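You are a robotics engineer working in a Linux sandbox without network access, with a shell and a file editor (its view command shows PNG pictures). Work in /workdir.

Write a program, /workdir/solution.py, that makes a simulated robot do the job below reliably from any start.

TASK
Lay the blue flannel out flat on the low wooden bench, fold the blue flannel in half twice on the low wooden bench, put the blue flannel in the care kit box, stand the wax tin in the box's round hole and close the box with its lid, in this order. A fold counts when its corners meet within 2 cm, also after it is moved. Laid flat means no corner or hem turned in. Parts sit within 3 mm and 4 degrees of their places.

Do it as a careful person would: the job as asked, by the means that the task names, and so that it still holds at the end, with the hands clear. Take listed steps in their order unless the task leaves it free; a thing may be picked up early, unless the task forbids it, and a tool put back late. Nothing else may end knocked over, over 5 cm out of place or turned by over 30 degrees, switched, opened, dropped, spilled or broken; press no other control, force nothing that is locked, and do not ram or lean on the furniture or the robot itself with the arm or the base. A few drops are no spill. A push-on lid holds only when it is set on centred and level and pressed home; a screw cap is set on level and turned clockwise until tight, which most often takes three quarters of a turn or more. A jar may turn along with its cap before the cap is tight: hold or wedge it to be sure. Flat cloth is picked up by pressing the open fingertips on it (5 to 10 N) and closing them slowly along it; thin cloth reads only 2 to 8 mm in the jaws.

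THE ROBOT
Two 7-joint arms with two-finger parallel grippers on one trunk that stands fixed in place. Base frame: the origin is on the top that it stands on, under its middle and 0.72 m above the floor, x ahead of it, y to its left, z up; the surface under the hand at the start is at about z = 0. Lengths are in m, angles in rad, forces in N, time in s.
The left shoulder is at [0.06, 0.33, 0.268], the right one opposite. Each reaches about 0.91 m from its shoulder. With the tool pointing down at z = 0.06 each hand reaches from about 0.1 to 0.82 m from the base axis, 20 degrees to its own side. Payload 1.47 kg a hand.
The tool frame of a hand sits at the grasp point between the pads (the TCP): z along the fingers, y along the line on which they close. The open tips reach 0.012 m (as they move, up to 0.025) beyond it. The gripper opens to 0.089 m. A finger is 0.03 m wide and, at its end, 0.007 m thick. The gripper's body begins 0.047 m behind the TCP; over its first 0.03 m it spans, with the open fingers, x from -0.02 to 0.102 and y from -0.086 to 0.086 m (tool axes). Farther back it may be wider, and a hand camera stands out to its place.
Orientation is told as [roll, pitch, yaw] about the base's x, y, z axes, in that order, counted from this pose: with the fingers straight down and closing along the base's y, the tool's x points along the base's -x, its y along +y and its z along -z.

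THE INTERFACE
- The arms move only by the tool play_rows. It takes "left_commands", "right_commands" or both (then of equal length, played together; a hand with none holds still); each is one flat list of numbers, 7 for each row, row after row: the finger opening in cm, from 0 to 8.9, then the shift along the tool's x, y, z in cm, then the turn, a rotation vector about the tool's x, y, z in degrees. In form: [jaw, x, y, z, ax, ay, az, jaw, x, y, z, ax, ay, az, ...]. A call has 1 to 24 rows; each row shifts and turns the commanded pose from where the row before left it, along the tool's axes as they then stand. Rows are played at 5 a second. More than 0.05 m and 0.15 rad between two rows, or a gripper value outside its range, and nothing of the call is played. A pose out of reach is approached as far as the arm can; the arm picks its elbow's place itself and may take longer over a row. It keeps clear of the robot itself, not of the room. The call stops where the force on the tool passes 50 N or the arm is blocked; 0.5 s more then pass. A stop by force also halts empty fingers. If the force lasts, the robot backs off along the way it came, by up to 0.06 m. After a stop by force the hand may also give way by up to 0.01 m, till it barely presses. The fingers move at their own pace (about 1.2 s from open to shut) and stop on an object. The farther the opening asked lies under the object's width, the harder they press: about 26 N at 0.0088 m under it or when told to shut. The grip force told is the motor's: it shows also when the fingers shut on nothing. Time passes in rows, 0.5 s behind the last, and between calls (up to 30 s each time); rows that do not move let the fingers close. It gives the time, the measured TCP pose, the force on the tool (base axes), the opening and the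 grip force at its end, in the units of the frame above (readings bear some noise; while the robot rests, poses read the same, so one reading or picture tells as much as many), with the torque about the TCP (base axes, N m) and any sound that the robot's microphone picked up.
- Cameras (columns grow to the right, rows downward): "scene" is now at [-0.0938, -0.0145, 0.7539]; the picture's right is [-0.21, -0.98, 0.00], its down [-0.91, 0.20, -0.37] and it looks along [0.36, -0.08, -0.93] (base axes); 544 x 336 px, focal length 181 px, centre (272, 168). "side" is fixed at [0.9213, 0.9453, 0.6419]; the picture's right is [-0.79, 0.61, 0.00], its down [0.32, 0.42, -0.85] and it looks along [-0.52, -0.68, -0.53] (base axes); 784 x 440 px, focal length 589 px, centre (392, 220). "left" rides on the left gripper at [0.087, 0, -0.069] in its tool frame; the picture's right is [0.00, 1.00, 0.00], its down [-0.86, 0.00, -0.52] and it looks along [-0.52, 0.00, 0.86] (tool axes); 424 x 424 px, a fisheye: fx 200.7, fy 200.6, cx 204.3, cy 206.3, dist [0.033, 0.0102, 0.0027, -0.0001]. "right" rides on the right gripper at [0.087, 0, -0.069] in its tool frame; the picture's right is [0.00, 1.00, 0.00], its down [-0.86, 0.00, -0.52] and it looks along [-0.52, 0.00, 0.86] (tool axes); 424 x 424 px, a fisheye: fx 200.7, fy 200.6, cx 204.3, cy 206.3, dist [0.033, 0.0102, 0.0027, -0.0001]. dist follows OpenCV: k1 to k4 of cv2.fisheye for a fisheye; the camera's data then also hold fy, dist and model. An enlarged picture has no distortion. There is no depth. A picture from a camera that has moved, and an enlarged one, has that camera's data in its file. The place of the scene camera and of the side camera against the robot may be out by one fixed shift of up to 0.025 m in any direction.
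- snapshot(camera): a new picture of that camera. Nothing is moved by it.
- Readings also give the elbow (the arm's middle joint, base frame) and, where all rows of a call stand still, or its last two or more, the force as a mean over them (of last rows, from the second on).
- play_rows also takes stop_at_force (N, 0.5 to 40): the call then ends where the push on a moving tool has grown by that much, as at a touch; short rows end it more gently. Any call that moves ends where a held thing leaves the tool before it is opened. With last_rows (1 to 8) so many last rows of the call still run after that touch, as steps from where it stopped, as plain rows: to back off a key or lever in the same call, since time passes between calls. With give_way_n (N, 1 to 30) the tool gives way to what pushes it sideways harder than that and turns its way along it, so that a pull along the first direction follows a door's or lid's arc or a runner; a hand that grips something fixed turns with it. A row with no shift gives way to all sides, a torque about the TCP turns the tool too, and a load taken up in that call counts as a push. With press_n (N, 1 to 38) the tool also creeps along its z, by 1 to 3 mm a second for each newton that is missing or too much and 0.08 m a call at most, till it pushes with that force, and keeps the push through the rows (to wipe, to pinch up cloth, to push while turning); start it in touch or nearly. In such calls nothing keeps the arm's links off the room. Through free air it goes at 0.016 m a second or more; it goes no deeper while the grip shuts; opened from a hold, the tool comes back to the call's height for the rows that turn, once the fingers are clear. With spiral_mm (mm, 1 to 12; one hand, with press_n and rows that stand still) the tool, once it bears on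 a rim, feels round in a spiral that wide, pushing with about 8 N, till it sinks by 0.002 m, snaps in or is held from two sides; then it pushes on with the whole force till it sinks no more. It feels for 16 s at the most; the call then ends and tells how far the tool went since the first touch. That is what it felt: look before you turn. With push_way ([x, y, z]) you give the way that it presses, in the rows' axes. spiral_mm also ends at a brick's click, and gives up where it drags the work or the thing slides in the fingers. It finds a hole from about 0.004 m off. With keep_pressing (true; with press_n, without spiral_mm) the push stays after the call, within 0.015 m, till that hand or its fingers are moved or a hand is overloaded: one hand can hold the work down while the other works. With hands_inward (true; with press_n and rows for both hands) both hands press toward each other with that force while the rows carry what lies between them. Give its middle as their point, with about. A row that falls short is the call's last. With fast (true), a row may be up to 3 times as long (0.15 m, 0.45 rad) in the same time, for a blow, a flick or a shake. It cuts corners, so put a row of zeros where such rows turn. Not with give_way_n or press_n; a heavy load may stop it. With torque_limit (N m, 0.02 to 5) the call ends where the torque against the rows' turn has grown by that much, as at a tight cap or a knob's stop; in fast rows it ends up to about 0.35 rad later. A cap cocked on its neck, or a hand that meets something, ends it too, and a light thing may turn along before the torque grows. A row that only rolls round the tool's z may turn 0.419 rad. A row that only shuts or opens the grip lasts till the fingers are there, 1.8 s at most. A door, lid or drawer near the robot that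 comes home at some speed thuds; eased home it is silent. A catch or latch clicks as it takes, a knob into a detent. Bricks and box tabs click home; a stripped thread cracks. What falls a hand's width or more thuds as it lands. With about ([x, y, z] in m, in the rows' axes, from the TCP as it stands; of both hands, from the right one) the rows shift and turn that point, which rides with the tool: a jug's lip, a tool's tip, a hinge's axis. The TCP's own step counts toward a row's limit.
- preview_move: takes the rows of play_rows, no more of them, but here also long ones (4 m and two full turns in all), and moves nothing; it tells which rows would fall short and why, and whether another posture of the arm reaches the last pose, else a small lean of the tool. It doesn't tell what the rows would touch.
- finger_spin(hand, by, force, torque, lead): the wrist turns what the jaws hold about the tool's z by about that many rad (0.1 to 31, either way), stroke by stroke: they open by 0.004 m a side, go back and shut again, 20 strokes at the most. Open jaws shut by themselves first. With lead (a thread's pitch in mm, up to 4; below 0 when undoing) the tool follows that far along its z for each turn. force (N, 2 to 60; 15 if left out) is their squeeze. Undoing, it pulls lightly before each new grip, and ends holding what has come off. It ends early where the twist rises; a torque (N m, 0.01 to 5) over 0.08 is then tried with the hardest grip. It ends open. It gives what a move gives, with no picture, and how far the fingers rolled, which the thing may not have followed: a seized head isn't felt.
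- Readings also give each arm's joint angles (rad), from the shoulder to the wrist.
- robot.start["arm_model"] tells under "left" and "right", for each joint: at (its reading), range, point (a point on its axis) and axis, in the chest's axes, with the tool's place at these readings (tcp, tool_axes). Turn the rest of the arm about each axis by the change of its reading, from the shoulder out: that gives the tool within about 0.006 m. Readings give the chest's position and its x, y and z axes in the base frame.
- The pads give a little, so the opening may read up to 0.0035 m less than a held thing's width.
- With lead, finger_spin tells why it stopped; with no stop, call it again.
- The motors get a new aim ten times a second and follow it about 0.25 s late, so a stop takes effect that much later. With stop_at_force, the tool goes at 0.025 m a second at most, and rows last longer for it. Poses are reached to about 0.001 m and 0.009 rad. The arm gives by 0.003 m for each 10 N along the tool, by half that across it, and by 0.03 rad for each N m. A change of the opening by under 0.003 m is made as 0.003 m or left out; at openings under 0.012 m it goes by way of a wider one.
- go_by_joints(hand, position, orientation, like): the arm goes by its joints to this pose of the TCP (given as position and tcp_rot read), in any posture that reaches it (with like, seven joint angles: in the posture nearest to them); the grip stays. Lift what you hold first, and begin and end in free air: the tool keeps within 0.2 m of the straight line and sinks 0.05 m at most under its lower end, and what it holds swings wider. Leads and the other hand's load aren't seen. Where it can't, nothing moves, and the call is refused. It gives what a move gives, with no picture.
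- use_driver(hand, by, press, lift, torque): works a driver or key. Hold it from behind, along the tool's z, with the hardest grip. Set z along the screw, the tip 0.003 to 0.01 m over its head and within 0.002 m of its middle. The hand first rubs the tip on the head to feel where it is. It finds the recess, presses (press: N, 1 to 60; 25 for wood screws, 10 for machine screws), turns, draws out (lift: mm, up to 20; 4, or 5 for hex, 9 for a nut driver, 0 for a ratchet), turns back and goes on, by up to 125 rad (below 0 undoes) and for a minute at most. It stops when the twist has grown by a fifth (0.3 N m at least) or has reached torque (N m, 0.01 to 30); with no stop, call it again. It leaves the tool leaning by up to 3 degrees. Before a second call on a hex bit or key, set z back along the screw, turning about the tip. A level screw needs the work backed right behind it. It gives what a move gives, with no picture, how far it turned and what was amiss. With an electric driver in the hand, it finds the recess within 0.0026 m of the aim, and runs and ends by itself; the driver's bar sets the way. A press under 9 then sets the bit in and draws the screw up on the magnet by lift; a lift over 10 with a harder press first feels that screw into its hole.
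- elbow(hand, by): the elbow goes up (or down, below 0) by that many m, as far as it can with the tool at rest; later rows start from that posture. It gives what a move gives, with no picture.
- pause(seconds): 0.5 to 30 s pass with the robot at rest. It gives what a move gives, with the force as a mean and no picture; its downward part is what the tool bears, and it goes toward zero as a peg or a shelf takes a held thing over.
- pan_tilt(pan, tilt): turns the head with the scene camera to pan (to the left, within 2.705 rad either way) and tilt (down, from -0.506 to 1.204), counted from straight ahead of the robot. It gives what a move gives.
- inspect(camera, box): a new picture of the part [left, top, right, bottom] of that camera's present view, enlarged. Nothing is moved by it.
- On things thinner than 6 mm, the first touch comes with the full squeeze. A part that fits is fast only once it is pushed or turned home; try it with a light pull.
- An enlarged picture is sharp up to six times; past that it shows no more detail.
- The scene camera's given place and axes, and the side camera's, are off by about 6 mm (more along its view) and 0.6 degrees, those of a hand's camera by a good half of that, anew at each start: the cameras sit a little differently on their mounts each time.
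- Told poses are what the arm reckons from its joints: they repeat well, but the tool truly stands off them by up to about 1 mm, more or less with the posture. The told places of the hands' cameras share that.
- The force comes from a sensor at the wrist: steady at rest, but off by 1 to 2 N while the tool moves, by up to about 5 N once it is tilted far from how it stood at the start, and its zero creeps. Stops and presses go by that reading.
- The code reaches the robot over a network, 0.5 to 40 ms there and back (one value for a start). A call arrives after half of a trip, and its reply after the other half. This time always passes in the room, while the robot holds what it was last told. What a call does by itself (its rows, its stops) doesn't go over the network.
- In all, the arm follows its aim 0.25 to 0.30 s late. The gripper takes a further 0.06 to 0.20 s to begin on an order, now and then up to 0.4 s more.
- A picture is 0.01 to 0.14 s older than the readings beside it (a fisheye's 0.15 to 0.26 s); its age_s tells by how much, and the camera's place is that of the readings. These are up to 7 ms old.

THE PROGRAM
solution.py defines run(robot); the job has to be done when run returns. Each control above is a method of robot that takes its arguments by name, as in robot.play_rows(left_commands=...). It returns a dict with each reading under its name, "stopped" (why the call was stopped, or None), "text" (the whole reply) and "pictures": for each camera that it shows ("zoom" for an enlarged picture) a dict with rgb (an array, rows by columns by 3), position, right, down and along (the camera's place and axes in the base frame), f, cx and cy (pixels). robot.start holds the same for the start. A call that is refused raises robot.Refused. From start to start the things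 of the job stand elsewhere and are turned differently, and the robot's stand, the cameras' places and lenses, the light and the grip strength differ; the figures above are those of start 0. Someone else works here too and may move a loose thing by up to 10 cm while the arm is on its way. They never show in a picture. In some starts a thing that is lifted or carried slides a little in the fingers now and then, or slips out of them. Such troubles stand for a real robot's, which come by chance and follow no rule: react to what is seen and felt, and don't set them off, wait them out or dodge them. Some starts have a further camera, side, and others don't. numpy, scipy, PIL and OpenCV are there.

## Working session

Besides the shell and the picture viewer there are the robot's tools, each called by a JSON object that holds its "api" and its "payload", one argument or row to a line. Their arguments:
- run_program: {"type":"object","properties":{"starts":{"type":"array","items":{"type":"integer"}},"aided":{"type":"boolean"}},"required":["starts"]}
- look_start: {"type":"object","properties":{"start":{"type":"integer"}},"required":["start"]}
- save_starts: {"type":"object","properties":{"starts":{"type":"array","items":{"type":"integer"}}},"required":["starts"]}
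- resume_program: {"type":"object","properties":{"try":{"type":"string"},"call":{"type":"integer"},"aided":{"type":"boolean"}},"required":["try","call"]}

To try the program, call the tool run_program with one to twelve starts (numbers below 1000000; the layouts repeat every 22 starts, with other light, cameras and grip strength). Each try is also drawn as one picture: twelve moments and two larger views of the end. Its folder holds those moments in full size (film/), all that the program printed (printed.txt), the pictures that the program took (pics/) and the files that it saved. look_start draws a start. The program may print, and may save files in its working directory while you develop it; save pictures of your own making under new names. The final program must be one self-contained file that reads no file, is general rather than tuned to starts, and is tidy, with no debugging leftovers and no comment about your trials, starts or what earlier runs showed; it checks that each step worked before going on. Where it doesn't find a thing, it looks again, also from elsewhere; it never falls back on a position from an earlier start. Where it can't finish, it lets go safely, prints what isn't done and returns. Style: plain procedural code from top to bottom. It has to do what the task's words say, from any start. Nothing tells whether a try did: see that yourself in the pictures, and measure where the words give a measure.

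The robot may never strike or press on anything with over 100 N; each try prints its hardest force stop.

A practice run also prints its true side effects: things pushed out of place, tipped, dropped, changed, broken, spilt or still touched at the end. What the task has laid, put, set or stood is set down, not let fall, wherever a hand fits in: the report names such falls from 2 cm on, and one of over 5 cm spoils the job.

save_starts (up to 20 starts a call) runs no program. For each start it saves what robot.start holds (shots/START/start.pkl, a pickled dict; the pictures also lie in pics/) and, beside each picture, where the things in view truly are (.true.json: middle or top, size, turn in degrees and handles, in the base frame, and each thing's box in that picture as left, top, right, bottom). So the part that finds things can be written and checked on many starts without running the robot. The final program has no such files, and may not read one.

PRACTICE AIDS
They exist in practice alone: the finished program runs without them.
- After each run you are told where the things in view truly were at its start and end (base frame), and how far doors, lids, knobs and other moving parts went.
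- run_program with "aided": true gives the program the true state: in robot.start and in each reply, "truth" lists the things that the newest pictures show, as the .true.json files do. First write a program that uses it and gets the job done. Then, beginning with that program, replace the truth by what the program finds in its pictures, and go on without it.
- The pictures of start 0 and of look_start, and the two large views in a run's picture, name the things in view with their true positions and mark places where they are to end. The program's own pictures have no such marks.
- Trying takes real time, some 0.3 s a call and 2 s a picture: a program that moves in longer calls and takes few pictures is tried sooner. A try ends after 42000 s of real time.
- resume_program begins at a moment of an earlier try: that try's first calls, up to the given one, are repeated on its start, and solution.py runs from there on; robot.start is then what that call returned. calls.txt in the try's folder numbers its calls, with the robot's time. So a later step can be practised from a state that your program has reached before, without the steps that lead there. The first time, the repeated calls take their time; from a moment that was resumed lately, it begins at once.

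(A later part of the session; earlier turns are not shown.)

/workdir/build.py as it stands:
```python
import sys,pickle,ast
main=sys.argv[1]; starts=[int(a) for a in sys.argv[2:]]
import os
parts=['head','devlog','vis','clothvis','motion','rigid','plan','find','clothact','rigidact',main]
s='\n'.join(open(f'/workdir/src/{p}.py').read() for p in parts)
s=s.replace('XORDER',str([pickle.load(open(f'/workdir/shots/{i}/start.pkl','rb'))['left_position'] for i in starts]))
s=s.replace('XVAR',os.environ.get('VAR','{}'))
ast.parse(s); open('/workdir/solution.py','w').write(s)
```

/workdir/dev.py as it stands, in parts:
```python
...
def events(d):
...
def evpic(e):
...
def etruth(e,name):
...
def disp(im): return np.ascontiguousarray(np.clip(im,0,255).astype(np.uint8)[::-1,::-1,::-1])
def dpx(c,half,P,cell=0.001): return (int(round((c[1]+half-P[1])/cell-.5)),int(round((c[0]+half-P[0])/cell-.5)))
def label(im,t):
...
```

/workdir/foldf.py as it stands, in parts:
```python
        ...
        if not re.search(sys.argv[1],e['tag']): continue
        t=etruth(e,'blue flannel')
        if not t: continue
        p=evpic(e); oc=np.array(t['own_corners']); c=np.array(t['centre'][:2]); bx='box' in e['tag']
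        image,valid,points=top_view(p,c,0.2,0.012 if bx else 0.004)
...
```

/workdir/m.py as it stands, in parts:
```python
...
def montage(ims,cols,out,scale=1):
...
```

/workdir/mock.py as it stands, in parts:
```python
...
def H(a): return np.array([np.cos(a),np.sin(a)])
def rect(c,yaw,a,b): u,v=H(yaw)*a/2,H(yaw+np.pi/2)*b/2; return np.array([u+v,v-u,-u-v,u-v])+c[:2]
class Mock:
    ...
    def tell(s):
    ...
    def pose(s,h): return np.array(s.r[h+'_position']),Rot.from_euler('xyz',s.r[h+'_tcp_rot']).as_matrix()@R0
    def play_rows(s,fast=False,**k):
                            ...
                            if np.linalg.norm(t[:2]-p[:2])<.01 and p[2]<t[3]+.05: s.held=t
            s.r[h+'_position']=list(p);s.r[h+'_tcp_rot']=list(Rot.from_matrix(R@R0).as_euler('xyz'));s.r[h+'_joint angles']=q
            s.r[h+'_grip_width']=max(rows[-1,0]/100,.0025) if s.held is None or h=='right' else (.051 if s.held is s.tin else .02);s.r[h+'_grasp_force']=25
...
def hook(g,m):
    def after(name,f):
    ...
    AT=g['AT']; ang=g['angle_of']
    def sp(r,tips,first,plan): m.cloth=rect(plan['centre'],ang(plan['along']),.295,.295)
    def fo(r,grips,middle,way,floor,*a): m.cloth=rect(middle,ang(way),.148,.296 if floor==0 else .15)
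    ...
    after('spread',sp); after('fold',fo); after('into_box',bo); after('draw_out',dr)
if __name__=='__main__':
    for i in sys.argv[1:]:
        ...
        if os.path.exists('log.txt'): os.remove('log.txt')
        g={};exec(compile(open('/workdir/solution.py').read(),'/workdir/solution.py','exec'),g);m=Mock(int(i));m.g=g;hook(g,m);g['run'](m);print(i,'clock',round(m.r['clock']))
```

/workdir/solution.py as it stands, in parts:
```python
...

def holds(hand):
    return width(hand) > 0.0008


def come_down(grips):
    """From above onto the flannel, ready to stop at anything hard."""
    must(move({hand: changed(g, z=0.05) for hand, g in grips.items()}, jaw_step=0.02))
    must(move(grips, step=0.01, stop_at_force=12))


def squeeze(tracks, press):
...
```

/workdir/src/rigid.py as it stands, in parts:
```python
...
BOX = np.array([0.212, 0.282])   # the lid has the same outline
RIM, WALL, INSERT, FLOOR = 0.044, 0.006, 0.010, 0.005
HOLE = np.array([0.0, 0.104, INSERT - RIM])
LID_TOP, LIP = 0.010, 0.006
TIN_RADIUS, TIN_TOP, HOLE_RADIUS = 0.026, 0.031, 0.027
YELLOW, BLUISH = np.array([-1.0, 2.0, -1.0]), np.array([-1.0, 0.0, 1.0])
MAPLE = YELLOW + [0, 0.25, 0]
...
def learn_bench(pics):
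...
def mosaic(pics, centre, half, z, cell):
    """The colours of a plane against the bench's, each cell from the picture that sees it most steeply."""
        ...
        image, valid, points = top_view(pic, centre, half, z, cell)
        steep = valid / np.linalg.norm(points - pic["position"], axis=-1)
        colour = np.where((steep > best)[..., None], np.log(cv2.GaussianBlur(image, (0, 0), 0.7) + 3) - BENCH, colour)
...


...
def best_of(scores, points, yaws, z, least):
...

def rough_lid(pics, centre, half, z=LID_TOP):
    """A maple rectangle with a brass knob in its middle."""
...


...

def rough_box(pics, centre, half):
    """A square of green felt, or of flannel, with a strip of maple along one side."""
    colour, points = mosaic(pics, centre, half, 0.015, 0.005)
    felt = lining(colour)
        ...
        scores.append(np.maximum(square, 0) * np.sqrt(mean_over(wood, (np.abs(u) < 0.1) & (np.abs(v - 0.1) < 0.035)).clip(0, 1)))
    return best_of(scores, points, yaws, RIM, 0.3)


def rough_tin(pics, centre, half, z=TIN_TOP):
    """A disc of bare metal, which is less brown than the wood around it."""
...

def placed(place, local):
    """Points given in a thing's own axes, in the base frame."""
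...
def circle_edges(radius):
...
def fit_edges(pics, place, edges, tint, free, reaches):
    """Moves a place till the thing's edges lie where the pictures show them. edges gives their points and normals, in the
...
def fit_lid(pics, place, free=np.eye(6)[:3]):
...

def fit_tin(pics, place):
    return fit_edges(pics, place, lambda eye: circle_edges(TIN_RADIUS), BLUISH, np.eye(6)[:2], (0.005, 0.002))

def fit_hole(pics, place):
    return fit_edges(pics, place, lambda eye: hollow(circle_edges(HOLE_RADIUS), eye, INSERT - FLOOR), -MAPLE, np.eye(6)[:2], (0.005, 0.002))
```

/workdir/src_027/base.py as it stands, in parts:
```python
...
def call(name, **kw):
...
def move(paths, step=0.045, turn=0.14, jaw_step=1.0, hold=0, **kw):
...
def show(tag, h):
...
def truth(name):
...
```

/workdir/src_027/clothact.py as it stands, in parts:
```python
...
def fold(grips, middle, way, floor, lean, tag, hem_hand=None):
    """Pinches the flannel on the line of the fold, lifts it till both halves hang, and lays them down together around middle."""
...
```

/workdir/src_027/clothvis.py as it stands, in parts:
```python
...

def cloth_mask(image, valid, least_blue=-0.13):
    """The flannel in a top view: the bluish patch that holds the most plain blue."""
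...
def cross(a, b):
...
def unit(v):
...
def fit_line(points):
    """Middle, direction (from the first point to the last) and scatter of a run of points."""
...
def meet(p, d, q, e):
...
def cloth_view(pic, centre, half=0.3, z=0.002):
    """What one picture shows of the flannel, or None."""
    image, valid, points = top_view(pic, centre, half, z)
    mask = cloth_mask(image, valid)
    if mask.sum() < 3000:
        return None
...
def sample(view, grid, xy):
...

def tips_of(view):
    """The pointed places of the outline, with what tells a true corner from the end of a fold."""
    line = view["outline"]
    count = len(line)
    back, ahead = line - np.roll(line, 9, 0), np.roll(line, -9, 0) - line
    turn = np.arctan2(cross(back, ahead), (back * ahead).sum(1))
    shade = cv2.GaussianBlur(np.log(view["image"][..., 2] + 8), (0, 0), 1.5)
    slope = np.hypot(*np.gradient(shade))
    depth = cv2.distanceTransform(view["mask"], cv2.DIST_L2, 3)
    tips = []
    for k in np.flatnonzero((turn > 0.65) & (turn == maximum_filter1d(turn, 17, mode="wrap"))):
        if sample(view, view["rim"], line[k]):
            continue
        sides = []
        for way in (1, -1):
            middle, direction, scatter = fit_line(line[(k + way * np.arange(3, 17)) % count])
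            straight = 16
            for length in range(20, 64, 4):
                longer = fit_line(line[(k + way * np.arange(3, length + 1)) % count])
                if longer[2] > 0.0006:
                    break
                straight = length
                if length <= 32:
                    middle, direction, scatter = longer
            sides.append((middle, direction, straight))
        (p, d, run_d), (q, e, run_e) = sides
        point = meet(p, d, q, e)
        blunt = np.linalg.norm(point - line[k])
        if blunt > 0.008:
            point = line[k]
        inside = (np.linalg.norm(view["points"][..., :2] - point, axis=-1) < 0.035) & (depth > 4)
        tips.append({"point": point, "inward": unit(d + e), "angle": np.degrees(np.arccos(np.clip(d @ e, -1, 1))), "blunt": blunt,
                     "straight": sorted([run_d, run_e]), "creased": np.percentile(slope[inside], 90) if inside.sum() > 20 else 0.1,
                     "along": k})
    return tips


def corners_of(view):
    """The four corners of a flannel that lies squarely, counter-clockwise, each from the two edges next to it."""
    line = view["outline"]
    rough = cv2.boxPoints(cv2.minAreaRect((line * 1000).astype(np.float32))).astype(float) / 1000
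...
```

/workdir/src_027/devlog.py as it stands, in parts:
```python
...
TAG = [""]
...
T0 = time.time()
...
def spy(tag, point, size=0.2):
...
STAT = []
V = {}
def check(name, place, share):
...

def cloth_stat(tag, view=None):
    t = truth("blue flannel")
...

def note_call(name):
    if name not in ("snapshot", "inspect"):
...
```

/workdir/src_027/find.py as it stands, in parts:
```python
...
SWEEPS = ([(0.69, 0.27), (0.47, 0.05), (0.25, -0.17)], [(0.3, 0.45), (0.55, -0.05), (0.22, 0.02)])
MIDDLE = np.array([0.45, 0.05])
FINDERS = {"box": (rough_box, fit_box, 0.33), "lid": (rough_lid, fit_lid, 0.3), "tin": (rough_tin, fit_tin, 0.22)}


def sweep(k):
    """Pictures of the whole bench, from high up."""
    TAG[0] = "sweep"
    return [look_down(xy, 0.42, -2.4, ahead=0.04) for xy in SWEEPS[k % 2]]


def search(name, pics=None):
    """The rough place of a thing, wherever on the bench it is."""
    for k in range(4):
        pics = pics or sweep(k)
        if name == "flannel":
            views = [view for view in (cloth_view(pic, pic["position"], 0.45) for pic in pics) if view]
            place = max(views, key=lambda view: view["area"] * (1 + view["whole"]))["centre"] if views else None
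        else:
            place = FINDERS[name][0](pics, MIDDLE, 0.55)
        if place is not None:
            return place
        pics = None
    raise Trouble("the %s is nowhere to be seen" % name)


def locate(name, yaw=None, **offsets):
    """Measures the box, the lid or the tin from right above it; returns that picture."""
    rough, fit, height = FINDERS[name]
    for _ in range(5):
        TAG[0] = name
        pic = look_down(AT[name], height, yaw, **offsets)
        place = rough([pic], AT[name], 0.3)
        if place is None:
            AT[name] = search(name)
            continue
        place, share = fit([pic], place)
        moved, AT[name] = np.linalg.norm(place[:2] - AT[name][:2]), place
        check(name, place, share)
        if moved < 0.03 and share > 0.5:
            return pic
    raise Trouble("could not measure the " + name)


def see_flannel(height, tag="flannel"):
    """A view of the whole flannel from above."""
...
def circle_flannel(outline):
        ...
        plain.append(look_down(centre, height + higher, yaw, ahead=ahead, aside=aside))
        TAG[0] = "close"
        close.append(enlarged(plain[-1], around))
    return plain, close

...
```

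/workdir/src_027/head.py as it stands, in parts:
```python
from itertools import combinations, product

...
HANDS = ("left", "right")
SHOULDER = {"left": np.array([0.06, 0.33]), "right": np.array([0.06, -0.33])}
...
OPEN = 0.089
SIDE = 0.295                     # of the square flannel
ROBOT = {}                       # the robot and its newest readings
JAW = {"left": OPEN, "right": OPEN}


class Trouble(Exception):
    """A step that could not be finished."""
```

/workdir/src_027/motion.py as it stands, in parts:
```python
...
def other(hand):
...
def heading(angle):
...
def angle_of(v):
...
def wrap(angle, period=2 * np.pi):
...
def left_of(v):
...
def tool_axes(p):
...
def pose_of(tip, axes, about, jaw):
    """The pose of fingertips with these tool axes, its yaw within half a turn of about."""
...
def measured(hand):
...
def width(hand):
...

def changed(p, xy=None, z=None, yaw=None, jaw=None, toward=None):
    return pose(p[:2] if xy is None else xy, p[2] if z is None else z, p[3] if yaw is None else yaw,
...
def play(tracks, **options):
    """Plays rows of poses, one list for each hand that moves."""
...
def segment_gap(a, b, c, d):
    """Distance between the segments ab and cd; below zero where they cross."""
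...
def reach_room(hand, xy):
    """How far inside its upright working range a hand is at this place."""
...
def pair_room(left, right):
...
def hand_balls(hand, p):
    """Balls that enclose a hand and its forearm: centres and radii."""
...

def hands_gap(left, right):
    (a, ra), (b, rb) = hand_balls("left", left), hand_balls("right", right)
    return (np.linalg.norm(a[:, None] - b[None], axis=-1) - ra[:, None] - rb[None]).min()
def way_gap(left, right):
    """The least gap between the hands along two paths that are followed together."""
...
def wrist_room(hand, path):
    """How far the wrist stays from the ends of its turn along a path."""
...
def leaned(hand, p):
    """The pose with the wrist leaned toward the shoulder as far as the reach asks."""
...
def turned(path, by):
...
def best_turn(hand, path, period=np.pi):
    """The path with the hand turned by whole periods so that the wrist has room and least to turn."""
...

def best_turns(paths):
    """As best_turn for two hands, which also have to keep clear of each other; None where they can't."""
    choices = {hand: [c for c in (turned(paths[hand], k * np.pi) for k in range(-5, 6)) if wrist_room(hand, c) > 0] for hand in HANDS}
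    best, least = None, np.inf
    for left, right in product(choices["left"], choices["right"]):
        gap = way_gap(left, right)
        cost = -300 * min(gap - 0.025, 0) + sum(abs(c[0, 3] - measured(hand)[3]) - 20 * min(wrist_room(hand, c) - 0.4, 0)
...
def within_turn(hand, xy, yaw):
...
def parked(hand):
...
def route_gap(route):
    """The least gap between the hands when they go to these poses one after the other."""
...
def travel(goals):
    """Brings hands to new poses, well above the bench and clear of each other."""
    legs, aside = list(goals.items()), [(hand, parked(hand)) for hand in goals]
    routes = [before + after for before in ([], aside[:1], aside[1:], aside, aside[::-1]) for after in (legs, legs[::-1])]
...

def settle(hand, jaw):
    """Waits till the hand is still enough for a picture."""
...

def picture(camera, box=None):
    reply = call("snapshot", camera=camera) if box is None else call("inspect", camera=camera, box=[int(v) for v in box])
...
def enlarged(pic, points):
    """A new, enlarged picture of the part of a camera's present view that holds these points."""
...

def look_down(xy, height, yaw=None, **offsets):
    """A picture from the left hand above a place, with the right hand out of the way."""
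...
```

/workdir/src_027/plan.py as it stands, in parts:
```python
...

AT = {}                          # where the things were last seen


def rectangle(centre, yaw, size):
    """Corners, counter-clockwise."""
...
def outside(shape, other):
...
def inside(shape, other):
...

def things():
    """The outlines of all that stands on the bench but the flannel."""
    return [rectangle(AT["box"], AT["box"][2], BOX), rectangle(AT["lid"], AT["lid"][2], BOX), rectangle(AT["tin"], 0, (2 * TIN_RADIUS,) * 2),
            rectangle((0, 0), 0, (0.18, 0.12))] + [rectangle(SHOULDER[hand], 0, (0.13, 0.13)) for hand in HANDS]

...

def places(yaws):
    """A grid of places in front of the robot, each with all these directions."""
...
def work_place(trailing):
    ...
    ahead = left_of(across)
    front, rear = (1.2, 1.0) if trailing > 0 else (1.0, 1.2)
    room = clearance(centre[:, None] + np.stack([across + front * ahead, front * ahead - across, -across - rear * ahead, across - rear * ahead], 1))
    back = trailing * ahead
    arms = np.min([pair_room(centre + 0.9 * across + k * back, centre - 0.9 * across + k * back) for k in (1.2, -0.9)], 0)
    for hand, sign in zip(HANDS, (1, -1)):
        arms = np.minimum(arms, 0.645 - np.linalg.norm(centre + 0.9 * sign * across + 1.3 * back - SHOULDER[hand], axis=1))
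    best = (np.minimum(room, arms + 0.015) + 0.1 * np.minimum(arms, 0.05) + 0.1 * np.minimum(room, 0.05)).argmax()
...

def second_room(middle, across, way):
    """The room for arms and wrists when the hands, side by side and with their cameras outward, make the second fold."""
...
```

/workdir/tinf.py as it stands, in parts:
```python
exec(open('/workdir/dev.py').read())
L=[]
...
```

View /tmp/a.png

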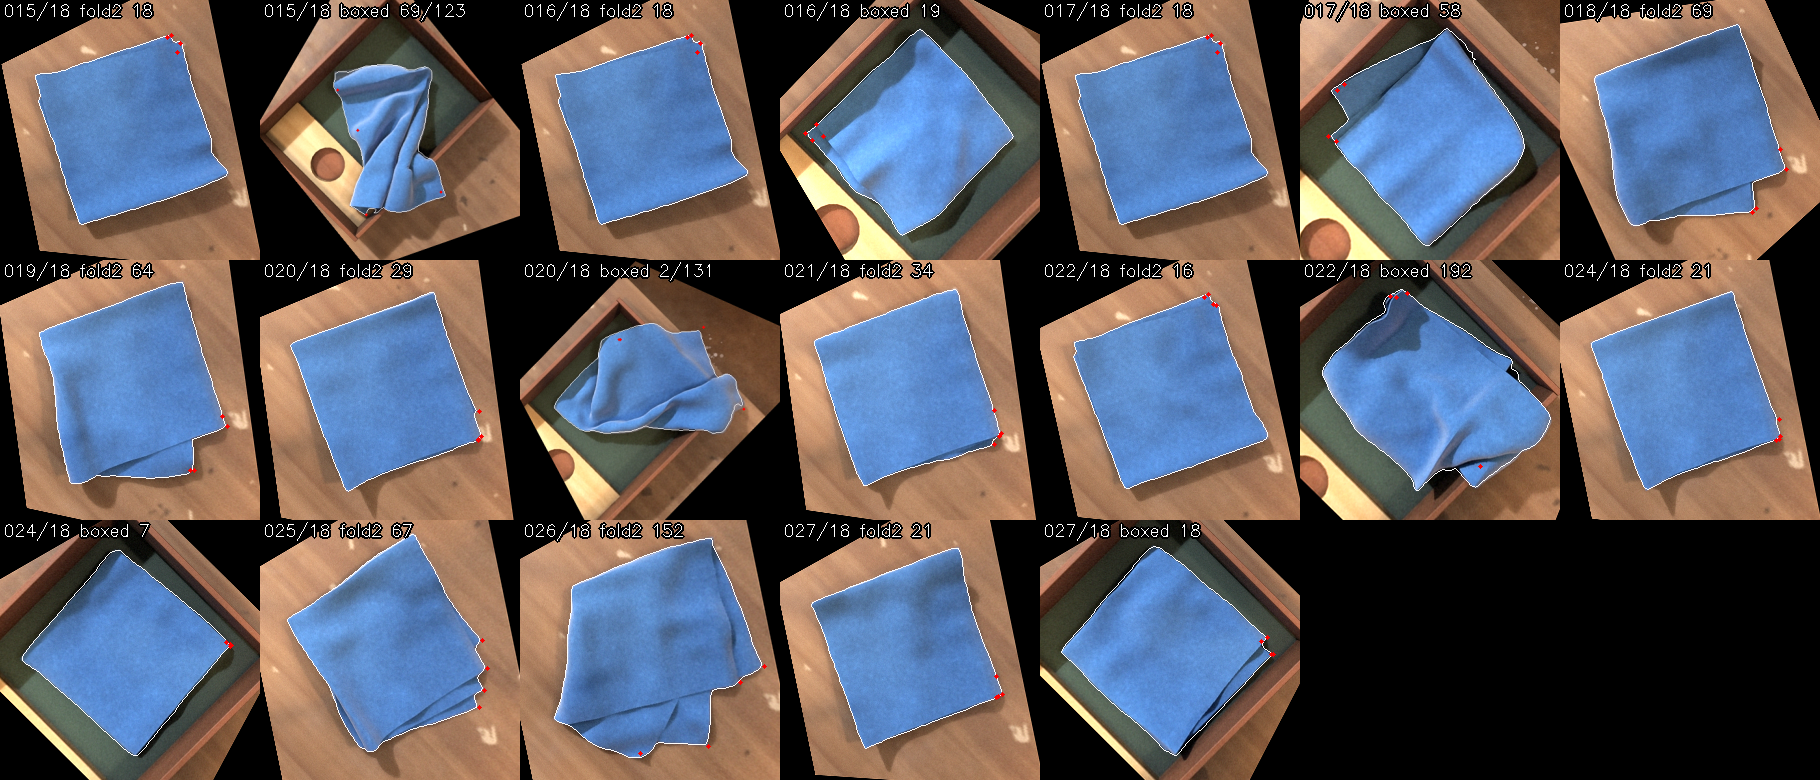

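```bash
cd /workdir; python3 - <<'E'
import re
def sub(path, old, new, count=1):
    s=open(path).read()
    assert old in s, (path, old[:60])
    open(path,'w').write(s.replace(old,new,count))
def cut(path, start, end, new):
    s=open(path).read(); a=s.index(start); b=s.index(end,a) if end else len(s)
    open(path,'w').write(s[:a]+new+s[b:])

# ---- clothvis
p='src/clothvis.py'
sub(p,"def cloth_mask(image, valid, least_blue=-0.13):","def cloth_mask(image, valid, least_blue):")
sub(p,'''    mask = cloth_mask(image, valid)
''','''    least_blue = -0.13
    if "box" in AT:
        least_blue = np.where(inside(rectangle(AT["box"], AT["box"][2], BOX), points[..., None, :2]) > -0.004, 0.06, least_blue)
    mask = cloth_mask(image, valid, least_blue)
''')
cut(p,"def tips_of(view):","def corners_of",'''def tips_of(view):
    """The pointed places of the outline, each with the two hems that leave it, counter-clockwise first."""
    line = view["outline"]
    back, ahead = line - np.roll(line, 9, 0), np.roll(line, -9, 0) - line
    turn = np.arctan2(cross(back, ahead), (back * ahead).sum(1))
    tips = []
    for k in np.flatnonzero((turn > 0.65) & (turn == maximum_filter1d(turn, 17, mode="wrap"))):
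        if sample(view, view["rim"], line[k]):
            continue
        sides = []
        for way in (1, -1):
            middle, direction, _ = fit_line(line[(k + way * np.arange(3, 17)) % len(line)])
            straight = 16
            for length in range(20, 64, 4):
                longer = fit_line(line[(k + way * np.arange(3, length + 1)) % len(line)])
                if longer[2] > 0.0006:
                    break
                straight = length
                if length <= 32:
                    middle, direction, _ = longer
            sides.append((middle, direction, straight))
        (p, d, run_d), (q, e, run_e) = sides
        point, angle = meet(p, d, q, e), np.degrees(np.arccos(np.clip(d @ e, -1, 1)))
        blunt = np.linalg.norm(point - line[k])
        doubt = max(abs(angle - 88) - 12, 0) / 15 + max(blunt - 0.002, 0) * 500 + (60 - max(run_d, run_e)) / 20 + max(36 - min(run_d, run_e), 0) / 20
        tips.append({"point": point if blunt < 0.008 else line[k], "hems": np.array([d, e]), "doubt": doubt, "eye": frame(view["pic"])[0]})
    return tips


def crossing(eyes, points):
    """Where the rays from these eyes through these points of the bench meet, and by how much they miss each other."""
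    ways = np.c_[points, np.full(len(points), 0.002)] - eyes
    ways /= np.linalg.norm(ways, axis=1)[:, None]
    across = np.eye(3) - ways[:, :, None] * ways[:, None]
    point = np.linalg.solve(across.sum(0) + np.diag([0, 0, 1e-4]), np.einsum("kij,kj->i", across, eyes))
    return point, np.linalg.norm(np.einsum("kij,kj->ki", across, point - eyes), axis=1).max()


def likely_corners(views):
    """The tips that several views show, the least doubtful first: a true corner lies on the bench, square and with straight
    hems, and the end of a fold doesn't."""
    groups = []
    for tip in sorted((tip for view in views for tip in tips_of(view)), key=lambda tip: tip["doubt"]):
        for group in groups:
            if (np.linalg.norm(group[0]["point"] - tip["point"]) < 0.012 and unit(group[0]["hems"].sum(0)) @ unit(tip["hems"].sum(0)) > 0.7
                    and not any(np.allclose(known["eye"], tip["eye"]) for known in group)):
                group.append(tip)
                break
        else:
            groups.append([tip])
    corners = []
    for group in (group for group in groups if len(group) > 1):
        every = {key: np.array([tip[key] for tip in group]) for key in group[0]}
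        point, miss = crossing(every["eye"], every["point"])
        doubt = np.median(every["doubt"]) + min(max(point[2] - 0.0035, 0) * 300, 3) + max(miss - 0.001, 0) * 700 + 0.7 * (len(views) - len(group))
        corners.append({"point": point[:2], "hems": np.array([unit(hem) for hem in np.median(every["hems"], 0)]), "doubt": doubt})
    return sorted(corners, key=lambda corner: corner["doubt"])


def neighbours(corners, outline):
    """Pairs of corners that one hem may join, the likeliest first; each corner's side tells which of its hems that is."""
    line = gaussian_filter1d(outline, 4.0, axis=0, mode="wrap")
    run = np.cumsum(np.linalg.norm(line - np.roll(line, 1, 0), axis=1))
    at = [run[np.linalg.norm(line - corner["point"], axis=1).argmin()] for corner in corners]
    pairs = []
    for (a, start), (b, end) in permutations(zip(corners, at), 2):
        length = (end - start) % run[-1]
        doubt = a["doubt"] + b["doubt"] + max(length - 0.31, 0) * 60 + max(0.2 - length, 0) * 25
        pairs.append((doubt, dict(a, side=0), dict(b, side=1), length))
    return sorted(pairs, key=lambda pair: pair[0])


''')
open(p,'a').write('''

def side_lengths(corners):
    return np.linalg.norm(np.roll(corners, -1, 0) - corners, axis=1)


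def squarely(view):
    """Whether the outline has four corners and not much besides."""
    corners = corners_of(view)
    gaps = np.linalg.norm(view["outline"][:, None] - corners, axis=-1).min(0)
    return gaps.max() < 0.012 and inside(corners, view["outline"]) > -0.032


def folds_shown(view):
    """How many neat folds the outline tells of: 0 where the flannel lies flat, None where it is neither flat nor neatly folded."""
    corners = corners_of(view)
    sides, share = np.sort(side_lengths(corners)), view["area"] / SIDE**2
    short, long = np.sort(cv2.minAreaRect((view["outline"] * 1000).astype(np.float32))[1]) / 1000
    gap = np.linalg.norm(view["outline"][:, None] - corners, axis=-1).min(0).max()
    log("shape", "share %.3f" % share, sides, "rect %.3f %.3f gap %.4f" % (short, long, gap))
    if share > 0.965 and sides[0] > 0.288 and gap < 0.006:
        return 0
    if 0.47 < share and short < 0.159 and 0.288 < sides[2] and long < 0.312 and gap < 0.01:
        return 1
    if 0.235 < share and long < 0.166 and gap < 0.012:
        return 2
    return None
''')
sub('src/head.py',"import combinations, product","import combinations, permutations, product")
sub('src/head.py','''JAW = {"left": OPEN, "right": OPEN}
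''','''JAW = {"left": OPEN, "right": OPEN}
AT = {}                          # where the things were last seen
''')
sub('src/plan.py','''AT = {}                          # where the things were last seen


''','')

# ---- rigid: keep the robot's posts out of the mosaic
sub('src/rigid.py','''        steep = valid / np.linalg''','''        valid &= segment_gap(pic["position"][:2], points[..., :2], np.zeros(2), np.zeros(2)) > MAST_RADIUS
        steep = valid / np.linalg''')
sub('src/rigid.py','''YELLOW, BLUISH =''','''MAST_RADIUS = 0.07               # of the foot of the mast that carries the robot's head
YELLOW, BLUISH =''')
sub('src/rigid.py','''def fit_tin(pics, place):
    return fit_edges(pics, place, lambda eye: circle_edges(TIN_RADIUS), BLUISH, np.eye(6)[:2], (0.005, 0.002))''','''def fit_tin(pics, place, free=np.eye(6)[:2]):
    return fit_edges(pics, place, lambda eye: circle_edges(TIN_RADIUS), BLUISH, free, (0.005, 0.002))''')

# ---- plan
p='src/plan.py'
sub(p,"front, rear = (1.2, 1.0) if trailing > 0 else (1.0, 1.2)","front, rear = (1.3, 1.0) if trailing > 0 else (1.0, 1.3)")
sub(p,"for k in (1.2, -0.9)], 0)","for k in (1.5, -0.9)], 0)")
sub(p,"0.645 - np.linalg.norm(centre + 0.9 * sign * across + 1.3 * back","0.665 - np.linalg.norm(centre + 0.9 * sign * across + 1.5 * back")
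cut(p,"def second_room",None,'''def trail_line(hand):
    """The two ends of a free stretch of bench, along which this hand can lay out what hangs from it."""
    centre, way = places(np.radians(np.arange(0, 360, 15)))
    ends, side = (centre - 0.2 * way, centre + 0.2 * way), 0.09 * left_of(way)
    room = clearance(np.stack([ends[1] + side, ends[0] + side, ends[0] - side, ends[1] - side], 1))
    arm = np.min([0.6 - np.linalg.norm(ends[0] - SHOULDER[hand], axis=1), reach_room(hand, ends[0])]
                 + [reach_room(either, centre + k * way) for either in HANDS for k in (0.2, -0.1)], 0)
    best = (np.minimum(room, arm + 0.02) + 0.1 * np.minimum(arm, 0.05)).argmax()
    log("trail", hand, ends[0][best], ends[1][best], room[best], arm[best])
    return ends[0][best], ends[1][best]


def laying_room(middle, across, way, half):
    """The room for both arms when they lay a fold down along way, the hands half to either side and tipped forward at the end."""
    rooms = [pair_room(middle + k * way + half * across, middle + k * way - half * across) for k in (-0.18, 0.08)]
    rooms += [0.72 - np.linalg.norm(middle + 0.23 * way + sign * half * across - SHOULDER[hand], axis=1) for hand, sign in zip(HANDS, (1, -1))]
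    return np.min(rooms, 0)


def second_room(middle, across):
    """The room for arms and wrists when the hands, side by side and with their cameras outward, make the second fold."""
    way = -left_of(across)
    rooms = [laying_room(middle, across, way, 0.12)]
    for k, (hand, sign) in product((-0.18, 0.08), zip(HANDS, (1, -1))):
        out = middle + k * way + 0.1 * sign * across - SHOULDER[hand]
        rooms.append(0.15 * (np.abs(wrap(angle_of(-sign * across) - angle_of(out))) - 0.25))
    return np.min(rooms, 0)


def strip_place(along_now):
    """Where to lay the flannel down in its first fold, so that both hands can make the second: its middle, and the way to its crease."""
    centre, along = places(angle_of(along_now) + np.radians(np.arange(-60, 61, 7.5)))
    second = second_room(centre, left_of(along) * np.sign(along[:, :1]))
    scores = []
    for side in (1, -1):
        way, end = side * left_of(along), along * SIDE / 2
        quad = np.stack([end + 0.1 * way, 0.1 * way - end, -end - 0.14 * way, end - 0.14 * way], 1)[:, ::side]
        rooms = np.array([clearance(centre[:, None] + quad), laying_room(centre, along, way, 0.136), second])
        scores.append(np.minimum(rooms.min(0), 0.05) + 0.1 * np.minimum(rooms, 0.07).sum(0) + 0.01 * along @ along_now + 0.01 * side * V["side"])
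        log("strip", side, centre[scores[-1].argmax()], np.degrees(angle_of(along[scores[-1].argmax()])).round(), rooms[:, scores[-1].argmax()])
    k, best = np.unravel_index(np.argmax(scores), np.shape(scores))
    return centre[best], (1 - 2 * k) * left_of(along[best])
''')
E
cat > pairf.py <<'E'
exec(open('/workdir/dev.py').read())
ims=[]
for d in sys.argv[1:]:
    ev=events(d); later=[e for e in ev if any(e['mount']['left'])]
    es=[e for e in ev if e['tag']=='close'] or [e for e in ev if e['tag']=='survey'][:4]
    for i in range(0,len(es)-3,4):
        t=etruth(es[i],'blue flannel'); c=np.array(t['centre'][:2]); oc=np.array(t['own_corners'])
        vs=[]
        for e in es[i:i+4]:
            p=evpic(e); MOUNT.update(later[0]['mount']); v=cloth_view(p,c,0.26)
            if v: vs.append(v)
        cs=likely_corners(vs); v=max(vs,key=lambda v:v['area']*(1+v['whole']))
        name=lambda x:(lambda dd:str(dd.argmin()) if dd.min()<0.008 else 'x')(np.linalg.norm(oc[:,:2]-x['point'],axis=1))
        ps=neighbours(cs,v['outline'])
        print(d[5:],i//4,' '.join('%s:%.1f'%(name(x),x['doubt']) for x in cs[:5]),'|',' '.join('%s%s:%.1f(%.0f)'%(name(a),name(b),s,l*1000) for s,a,b,l in ps[:3]))
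        if i:
            im=disp(v['image']*1.3)
            for k,q in enumerate(oc): cv2.circle(im,dpx(c,.26,q),2,(0,0,255),-1); cv2.putText(im,'%d'%k,dpx(c,.26,q),0,.5,(0,255,255),1)
            for x in cs: cv2.circle(im,dpx(c,.26,x['point']),int(3+x['doubt']*2),(255,255,255),1)
            ims.append(label(cv2.resize(im,(380,380),interpolation=cv2.INTER_AREA),d[5:]+' %d'%(i//4)))
if ims: montage(ims[:20],5,'/tmp/a.png',1)
E
python3 pairf.py runs/008_* runs/006_*; python3 tinf.py | cut -c1-50
```

```text
008_start0 0 3:0.7 2:0.8 0:2.2 x:4.8 x:5.9 | 23:1.5(262) 30:4.6(136) 02:4.8(340)
008_start14 0 2:0.0 3:0.1 0:2.9 x:6.5 1:7.6 | 23:0.1(252) 02:3.4(319) 30:5.0(120)
008_start14 1 3:0.0 1:1.2 0:1.2 2:3.0 x:3.9 | 31:1.2(278) 30:2.3(156) 23:3.0(275)
008_start15 0 3:0.3 x:4.0 2:5.1 x:6.0 x:7.2 | 23:5.5(264) 3x:5.5(155) 3x:6.7(185)
008_start15 1 3:0.4 0:1.5 x:3.3 1:5.2 2:10.6 | 30:3.5(136) 3x:3.7(217) 31:5.6(262)
008_start16 0 3:0.3 2:0.8 x:5.5 x:5.6 0:7.9 | 23:1.5(186) 3x:5.9(252) 3x:5.9(194)
008_start17 0 2:1.1 3:1.8 x:3.9 0:4.4 x:5.7 | 23:2.8(250) x2:4.9(259) 02:6.1(321)
008_start18 0 3:0.0 2:0.3 x:5.7 0:6.5 x:7.4 | 23:0.3(264) 3x:5.8(197) x2:6.0(269)
008_start19 0 3:0.0 2:0.0 0:2.2 x:6.3 x:6.7 | 23:0.0(267) 30:3.3(157) 02:3.8(336)
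008_start20 0 3:0.3 2:0.4 0:2.7 x:5.1 x:6.0 | 23:0.7(266) 30:4.6(135) 3x:5.4(213)
008_start20 1 3:0.0 0:2.4 x:3.6 x:6.8 2:8.6 | 30:2.9(181) 3x:3.6(241) 3x:8.1(150)
008_start21 0 2:0.1 3:0.2 0:4.2 x:4.8 x:7.3 | 23:0.3(248) x2:4.9(284) 3x:5.8(169)
008_start6 0 2:0.4 x:1.8 x:2.3 x:6.6 x:6.9 | 2x:2.2(261) x2:2.7(269) xx:5.0(160)
008_start6 1 3:0.0 x:2.0 2:2.8 x:9.7 | 23:2.8(268) 3x:3.0(162) x2:5.6(323)
008_start7 0 3:0.1 2:0.6 0:2.2 x:5.9 x:6.0 | 23:0.7(260) 02:2.8(309) 30:4.3(123)
008_start9 0 3:0.0 2:1.4 x:2.6 x:7.2 x:7.7 | 23:1.4(261) 3x:3.0(182) x2:3.9(238)
006_start0 0 3:0.5 2:0.6 x:4.1 0:4.5 x:6.9 | 23:1.1(263) 3x:4.6(200) x2:4.7(286)
006_start1 0 2:0.2 3:0.4 x:5.3 x:6.2 x:6.7 | 23:0.6(223) x2:5.5(226) 3x:5.7(233)
006_start10 0 3:0.4 0:3.6 x:5.9 x:6.3 x:6.7 | 30:6.1(115) 3x:6.9(172) x3:7.0(271)
006_start11 0 2:0.3 3:0.5 x:5.0 0:5.2 x:6.1 | 23:0.8(267) x2:5.9(320) 3x:6.0(178)
006_start12 0 3:0.2 2:3.8 x:6.8 x:7.0 0:7.0 | 23:4.0(286) 3x:7.2(198) x3:7.9(324)
006_start13 0 3:0.1 2:1.0 x:4.9 x:7.5 0:7.8 | 23:1.1(266) 3x:5.0(227) x2:6.1(193)
006_start2 0 3:0.0 0:2.2 x:5.3 x:5.6 x:6.8 | 30:2.9(174) x3:5.3(306) 3x:5.6(240)
006_start3 0 2:1.8 3:2.1 x:5.7 1:7.0 0:7.1 | 23:3.8(251) x2:7.5(241) 3x:8.8(159)
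006_start4 0 3:0.0 2:0.1 1:3.2 0:4.1 x:6.2 | 23:0.1(250) 31:3.2(302) 12:4.6(149)
006_start5 0 2:0.2 3:1.0 x:4.7 x:7.4 0:8.1 | 23:1.1(241) x2:4.9(282) 3x:6.8(155)
006_start7 0 3:0.3 2:0.6 0:4.9 x:6.3 x:7.0 | 23:1.0(244) 02:5.6(312) x2:6.9(253)
006_start8 0 3:0.0 2:0.3 1:4.1 x:5.1 0:5.6 | 23:0.4(280) 31:4.8(322) 3x:5.1(208)
008_start0 [-0.001 -0.001] 0.17 G-R 0.06 B-R 0.12 
008_start14 [-0. -0.] 0.16 G-R 0.06 B-R 0.14 lin 0
008_start15 [-0.001  0.001] 0.18 G-R 0.06 B-R 0.15
008_start16 [ 0.005 -0.004] 0.15 G-R 0.04 B-R 0.11
008_start17 [ 0.009 -0.006] 0.14 G-R 0.06 B-R 0.15
008_start18 [-0.001  0.001] 0.16 G-R 0.08 B-R 0.17
008_start19 [-0.001 -0.   ] 0.14 G-R 0.06 B-R 0.14
008_start20 [0.001 0.001] 0.18 G-R 0.05 B-R 0.14 l
008_start21 [ 0.001 -0.   ] 0.21 G-R 0.09 B-R 0.19
008_start6 [0.002 0.001] 0.18 G-R 0.07 B-R 0.19 li
008_start7 [ 0.007 -0.005] 0.14 G-R 0.06 B-R 0.10 
008_start9 [0.001 0.002] 0.16 G-R 0.09 B-R 0.14 li
```

View /tmp/a.png

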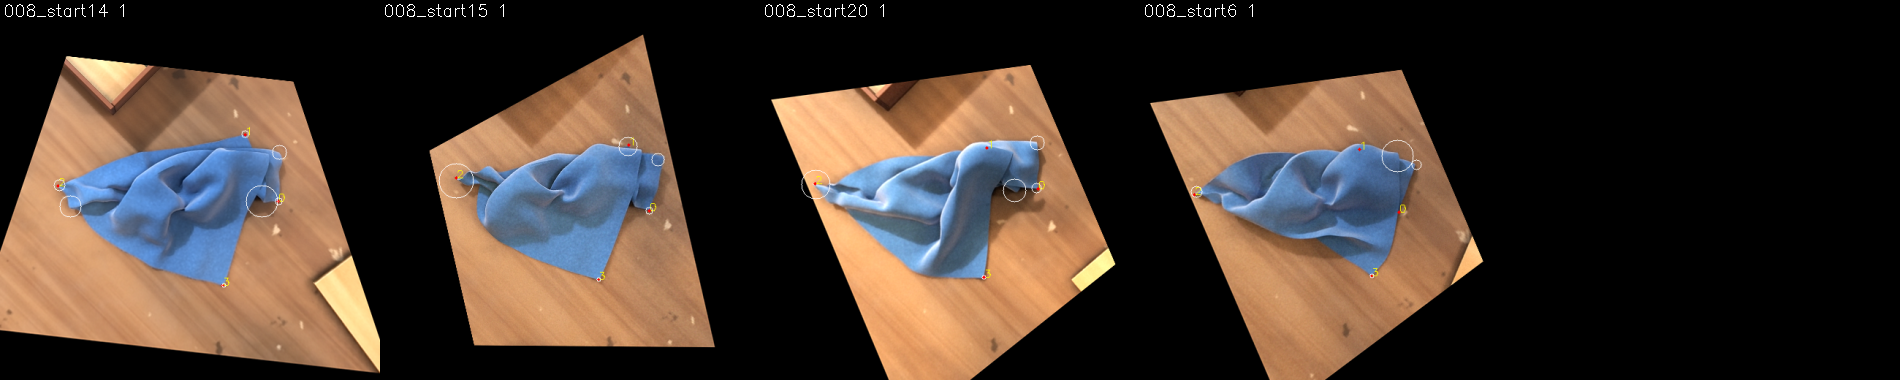

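```bash
cd /workdir; cat > ed.py <<'E'
def sub(path, old, new, count=1):
    path='/workdir/src/'+path+'.py'; s=open(path).read()
    assert old in s, (path, old[:60])
    open(path,'w').write(s.replace(old,new,count))
def cut(path, start, end, new):
    path='/workdir/src/'+path+'.py'; s=open(path).read(); a=s.index(start); b=s.index(end,a) if end else len(s)
    open(path,'w').write(s[:a]+new+s[b:])
E
python3 - <<'E'
from ed import *
cut('clothvis',"def neighbours","def corners_of",'''def neighbours(corners, outline):
    """Pairs of corners that one hem may join, the likeliest first; each corner's side tells which of its hems that is."""
    line = gaussian_filter1d(outline, 4.0, axis=0, mode="wrap")
    run = np.cumsum(np.linalg.norm(line - np.roll(line, 1, 0), axis=1))
    gaps = [np.linalg.norm(line - corner["point"], axis=1) for corner in corners]
    pairs = []
    for (a, from_a), (b, from_b) in permutations(zip(corners, gaps), 2):
        length = (run[from_b.argmin()] - run[from_a.argmin()]) % run[-1] + max(from_a.min(), from_b.min())
        doubt = a["doubt"] + b["doubt"] + max(length - 0.31, 0) * 60 + max(0.2 - length, 0) * 25
        pairs.append((doubt, dict(a, side=0), dict(b, side=1)))
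    return sorted(pairs, key=lambda pair: pair[0])


''')

# ---- motion
sub('motion','''def changed(p,''','''def holds(hand):
    return JAW[hand] == 0 and width(hand) > 0.0008


def must(stopped):
    if stopped:
        raise Trouble(stopped)


def changed(p,''')
cut('motion',"def best_turns(paths)","    best, least = None",'''def best_turns(paths):
    """As best_turn for two hands, which also have to keep clear of each other; None where they can't. A hand that holds
    something stays turned as it is."""
    choices = {hand: [c for c in (turned(paths[hand], k * np.pi) for k in ([0] if holds(hand) else range(-5, 6))) if wrist_room(hand, c) > 0.1]
               for hand in HANDS}
''')
sub('motion','''def hands_gap(left, right):
    (a, ra), (b, rb) = hand_balls("left", left), hand_balls("right", right)''','''def hands_gap(left, right):
    (a, ra), (b, rb) = hand_balls("left", left), hand_balls("right", right)''')
sub('motion','''    """Brings hands to new poses, well above the bench and clear of each other."""
''','''    """Brings hands to new poses, well above the bench and clear of each other. An empty hand that has no goal steps aside."""
    goals = {**{hand: parked(hand) for hand in HANDS if not holds(hand)}, **goals}
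''')
cut('motion',"def look_down",None,'''def look_from(hand, p):
    travel({hand: p})
    play({hand: [changed(measured(hand), jaw=OPEN)]})
    return picture(hand)


def look_down(xy, height, yaw=None, **offsets):
    """A picture from the left hand above a place."""
    xy = np.asarray(xy, float)[:2]
    yaw = within_turn("left", xy, measured("left")[3] if yaw is None else yaw)
    return look_from("left", look_pose("left", xy, height, yaw, **offsets))
''')
cut('motion',"def settle(","def picture(","")

# ---- plan
cut('plan',"def trail_line","def laying_room",'''def drag_end(hand, anchor, start):
    """Where a hand can drag the flannel to, away from the anchor, so that it trails over free bench within the other hand's reach."""
    way = heading(np.radians(np.arange(0, 360, 5))).T
    end, tail, side = anchor + 0.37 * way, anchor + 0.1 * way, 0.07 * left_of(way)
    room = clearance(np.stack([end + side, tail + side, tail - side, end - side], 1))
    arms = pair_room(end, tail) if hand == "left" else pair_room(tail, end)
    best = (np.minimum(np.minimum(room, arms), 0.03) - 0.05 * np.linalg.norm(end - start, axis=1)).argmax()
    log("drag end", hand, anchor, end[best], room[best], arms[best])
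    return end[best]


''')
sub('plan','''def places(yaws):''','''def point_gaps(points, shape):
    """How far each point lies outside a convex, counter-clockwise shape."""
    return outside(shape, points[..., None, :])


def outline(name):
    return rectangle(AT[name], AT[name][2], BOX)


def places(yaws):''')
sub('plan','''[rectangle(AT["box"], AT["box"][2], BOX), rectangle(AT["lid"], AT["lid"][2], BOX), rectangle(AT["tin"], 0, (2 * TIN_RADIUS,) * 2),
            rectangle((0, 0), 0, (0.18, 0.12))] + [rectangle(SHOULDER[hand], 0, (0.13, 0.13)) for hand in HANDS]''','''[footprint("box"), footprint("lid"), rectangle(AT["tin"], 0, (2 * TIN_RADIUS,) * 2), rectangle((0, 0), 0, (0.18, 0.12)),
            *(rectangle(SHOULDER[hand], 0, (0.13, 0.13)) for hand in HANDS)]''')
sub('plan','''def outline(name):
    return rectangle(AT[name], AT[name][2], BOX)


''','')
sub('plan','''def things():''','''def footprint(name):
    return rectangle(AT[name], AT[name][2], BOX)


def things():''')
sub('clothvis','''np.where(inside(rectangle(AT["box"], AT["box"][2], BOX), points[..., None, :2]) > -0.004, 0.06, least_blue)''','''np.where(point_gaps(points[..., :2], footprint("box")) < 0.004, 0.06, least_blue)''')

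# ---- find
cut('find',"FINDERS =",None,'''

def sweep(k):
    """Pictures of the whole bench, from high up."""
    TAG[0] = "sweep"
    return [look_down(xy, 0.42, -2.4, ahead=0.04) for xy in SWEEPS[k % 2]]


def guess(name, pics, centre, half):
    """A thing's place in these pictures, or None. The lid may lie on the bench, on the box or against it."""
    rough, fit, heights = {"box": (rough_box, fit_box, [RIM]), "lid": (rough_lid, fit_lid, [LID_TOP, LID_SEATED, 0.03]),
                           "tin": (rough_tin, fit_tin, [TIN_TOP])}[name]
    best, most = None, -1.0
    for z in heights:
        place = rough(pics, centre, half, z)
        if place is not None:
            place, share = fit(pics, place)
            best, most = (place, share) if share > most else (best, most)
        if most > 0.7:
            break
    return best, most


def search(name, pics=None):
    """The rough place of a thing, wherever on the bench it is."""
    for k in range(4):
        pics = pics or sweep(k)
        if name == "flannel":
            views = [view for view in (cloth_view(pic, pic["position"], 0.45) for pic in pics) if view]
            place = max(views, key=lambda view: view["area"] * (1 + view["whole"]))["centre"] if views else None
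        else:
            place = guess(name, pics, MIDDLE, 0.55)[0]
        if place is not None:
            return place
        pics = None
    raise Trouble("the %s is nowhere to be seen" % name)


def locate(name, yaw=None):
    """Measures the box, the lid or the tin from above; returns that picture."""
    for k in range(5):
        TAG[0] = name
        pic = look_down(AT[name], 0.22 if name == "tin" else 0.33, yaw, aside=(0, 0, 0.03, -0.03, 0)[k])
        place, share = guess(name, [pic], AT[name], 0.3)
        if place is None or (k == 2 and share < 0.4):
            AT[name] = search(name)
            continue
        moved, AT[name] = np.linalg.norm(place[:2] - AT[name][:2]), place
        check(name, place, share)
        if moved < 0.03 and share > (0.5 if k < 3 else 0.25):
            return pic
    raise Trouble("could not measure the " + name)


def margin_round(outline, margin):
    out = outline - outline.mean(0)
    return np.c_[outline + margin * out / np.linalg.norm(out, axis=1)[:, None], np.zeros(len(out))]


def see_flannel(height):
    """A view of the whole flannel from above, from an enlarged picture if that shows it whole."""
    for _ in range(5):
        TAG[0] = "flannel"
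        z = 0.012 if "box" in AT and point_gaps(AT["flannel"], footprint("box")) < 0 else 0.002
        view = cloth_view(look_down(AT["flannel"], height), AT["flannel"], z=z)
        if view is None:
            AT["flannel"] = search("flannel")
            continue
        AT["flannel"] = (view["outline"].min(0) + view["outline"].max(0)) / 2
        if view["whole"]:
            TAG[0] = "zoom"
            close = cloth_view(enlarged(view["pic"], margin_round(view["outline"], 0.02)), AT["flannel"], z=z)
            return close if close and close["whole"] else view
        height = min(height + 0.06, 0.45)
    raise Trouble("could not see the whole flannel")


def circle(hand, outline):
    """Plain and enlarged pictures of what lies within an outline, from up to four sides."""
    centre, radius = cv2.minEnclosingCircle(outline.astype(np.float32))
    centre, height = np.array(centre), np.clip(2 * radius + 0.05, 0.28, 0.4)
    turns = angle_of(centre - SHOULDER[hand]) - 1.0 - 0.95 * np.arange(4)
    plain, close = [], []
    for yaw, ahead, aside, higher in zip(turns, (0.07, 0.04, 0.03, 0.08), (0.06, -0.06, 0.06, -0.06), (0.04, 0, 0, 0.04)):
        p = look_pose(hand, centre, height + higher, yaw, ahead, aside)
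        if holds(other(hand)) and route_gap([(hand, p)]) < 0.015:
            continue
        TAG[0] = "survey"
        plain.append(look_from(hand, p))
        TAG[0] = "close"
        close.append(enlarged(plain[-1], margin_round(outline, 0.02)))
    if not MOUNT[hand].any():
        calibrate(hand, ROBOT["bench pictures"] + plain, centre)
        ROBOT["bench pictures"] += plain
    return plain, close


def corners_around(hand, outline):
    """The likely corners of the flannel within an outline, and the flannel's own outline."""
    plain, close = ([view for view in (cloth_view(pic, outline.mean(0), 0.32) for pic in pics) if view] for pics in circle(hand, outline))
    if not plain:
        raise Trouble("the flannel is not where it was")
    corners = likely_corners(close)
    note_corners(corners)
    return corners, max(plain, key=lambda view: view["area"] * (1 + view["whole"]))["outline"]


def find_things(pics):
    for name in ("box", "lid", "tin"):
        AT[name] = search(name, pics)
        check(name, AT[name], 1)


def survey():
    """Finds all four things, and how the left camera sits on its hand."""
    pics = sweep(0)
    learn_bench(pics)
    ROBOT["bench pictures"] = list(pics)
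    AT["flannel"] = search("flannel", pics)
    for k in range(3):
        circle("left", rectangle(AT["flannel"] + 0.1 * np.sign(k) * heading(2.5 * k), 0, (0.2, 0.2)), enlarge=False)
        if MOUNT["left"].any():
            return find_things(pics)
    raise Trouble("could not find how the camera sits on the hand")
''')
sub('find','def circle(hand, outline):','def circle(hand, outline, enlarge=True):')
sub('find','''        TAG[0] = "close"
        close.append(''','''        TAG[0] = "close"
        if enlarge:
            close.append(''')
sub('rigid',"def rough_lid(pics, centre, half, z=LID_TOP):","def rough_lid(pics, centre, half, z):")
sub('rigid',"def rough_tin(pics, centre, half, z=TIN_TOP):","def rough_tin(pics, centre, half, z):")
sub('rigid',"def rough_box(pics, centre, half):","def rough_box(pics, centre, half, z):")
sub('rigid',"mosaic(pics, centre, half, 0.015, 0.005)","mosaic(pics, centre, half, z / 3, 0.005)")
sub('rigid',"best_of(scores, points, yaws, RIM, 0.3)","best_of(scores, points, yaws, z, 0.3)")
sub('rigid',"LID_TOP, LIP = 0.010, 0.006","LID_TOP, LID_SEATED = 0.010, 0.048")
sub('rigid','''def fit_tin(pics, place, free=np.eye(6)[:2]):
    return fit_edges(pics, place, lambda eye: circle_edges(TIN_RADIUS), BLUISH, free, (0.005, 0.002))''','''def fit_tin(pics, place):
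    return fit_edges(pics, place, lambda eye: circle_edges(TIN_RADIUS), BLUISH, np.eye(6)[:2], (0.008, 0.004, 0.002))''')
sub('rigid',"-MAPLE, np.eye(6)[:2], (0.005, 0.002))","-MAPLE, np.eye(6)[:2], (0.008, 0.004, 0.002))")
E
cat > src/clothact.py <<'E'

# ---------------------------------------------------------------- gripping the flannel

def come_down(grips):
    """From above onto the flannel, ready to stop at anything hard."""
    must(move({hand: changed(grip, z=0.05) for hand, grip in grips.items()}, jaw_step=0.02))
    must(move(grips, step=0.01, stop_at_force=12))


def squeeze(tracks, press):
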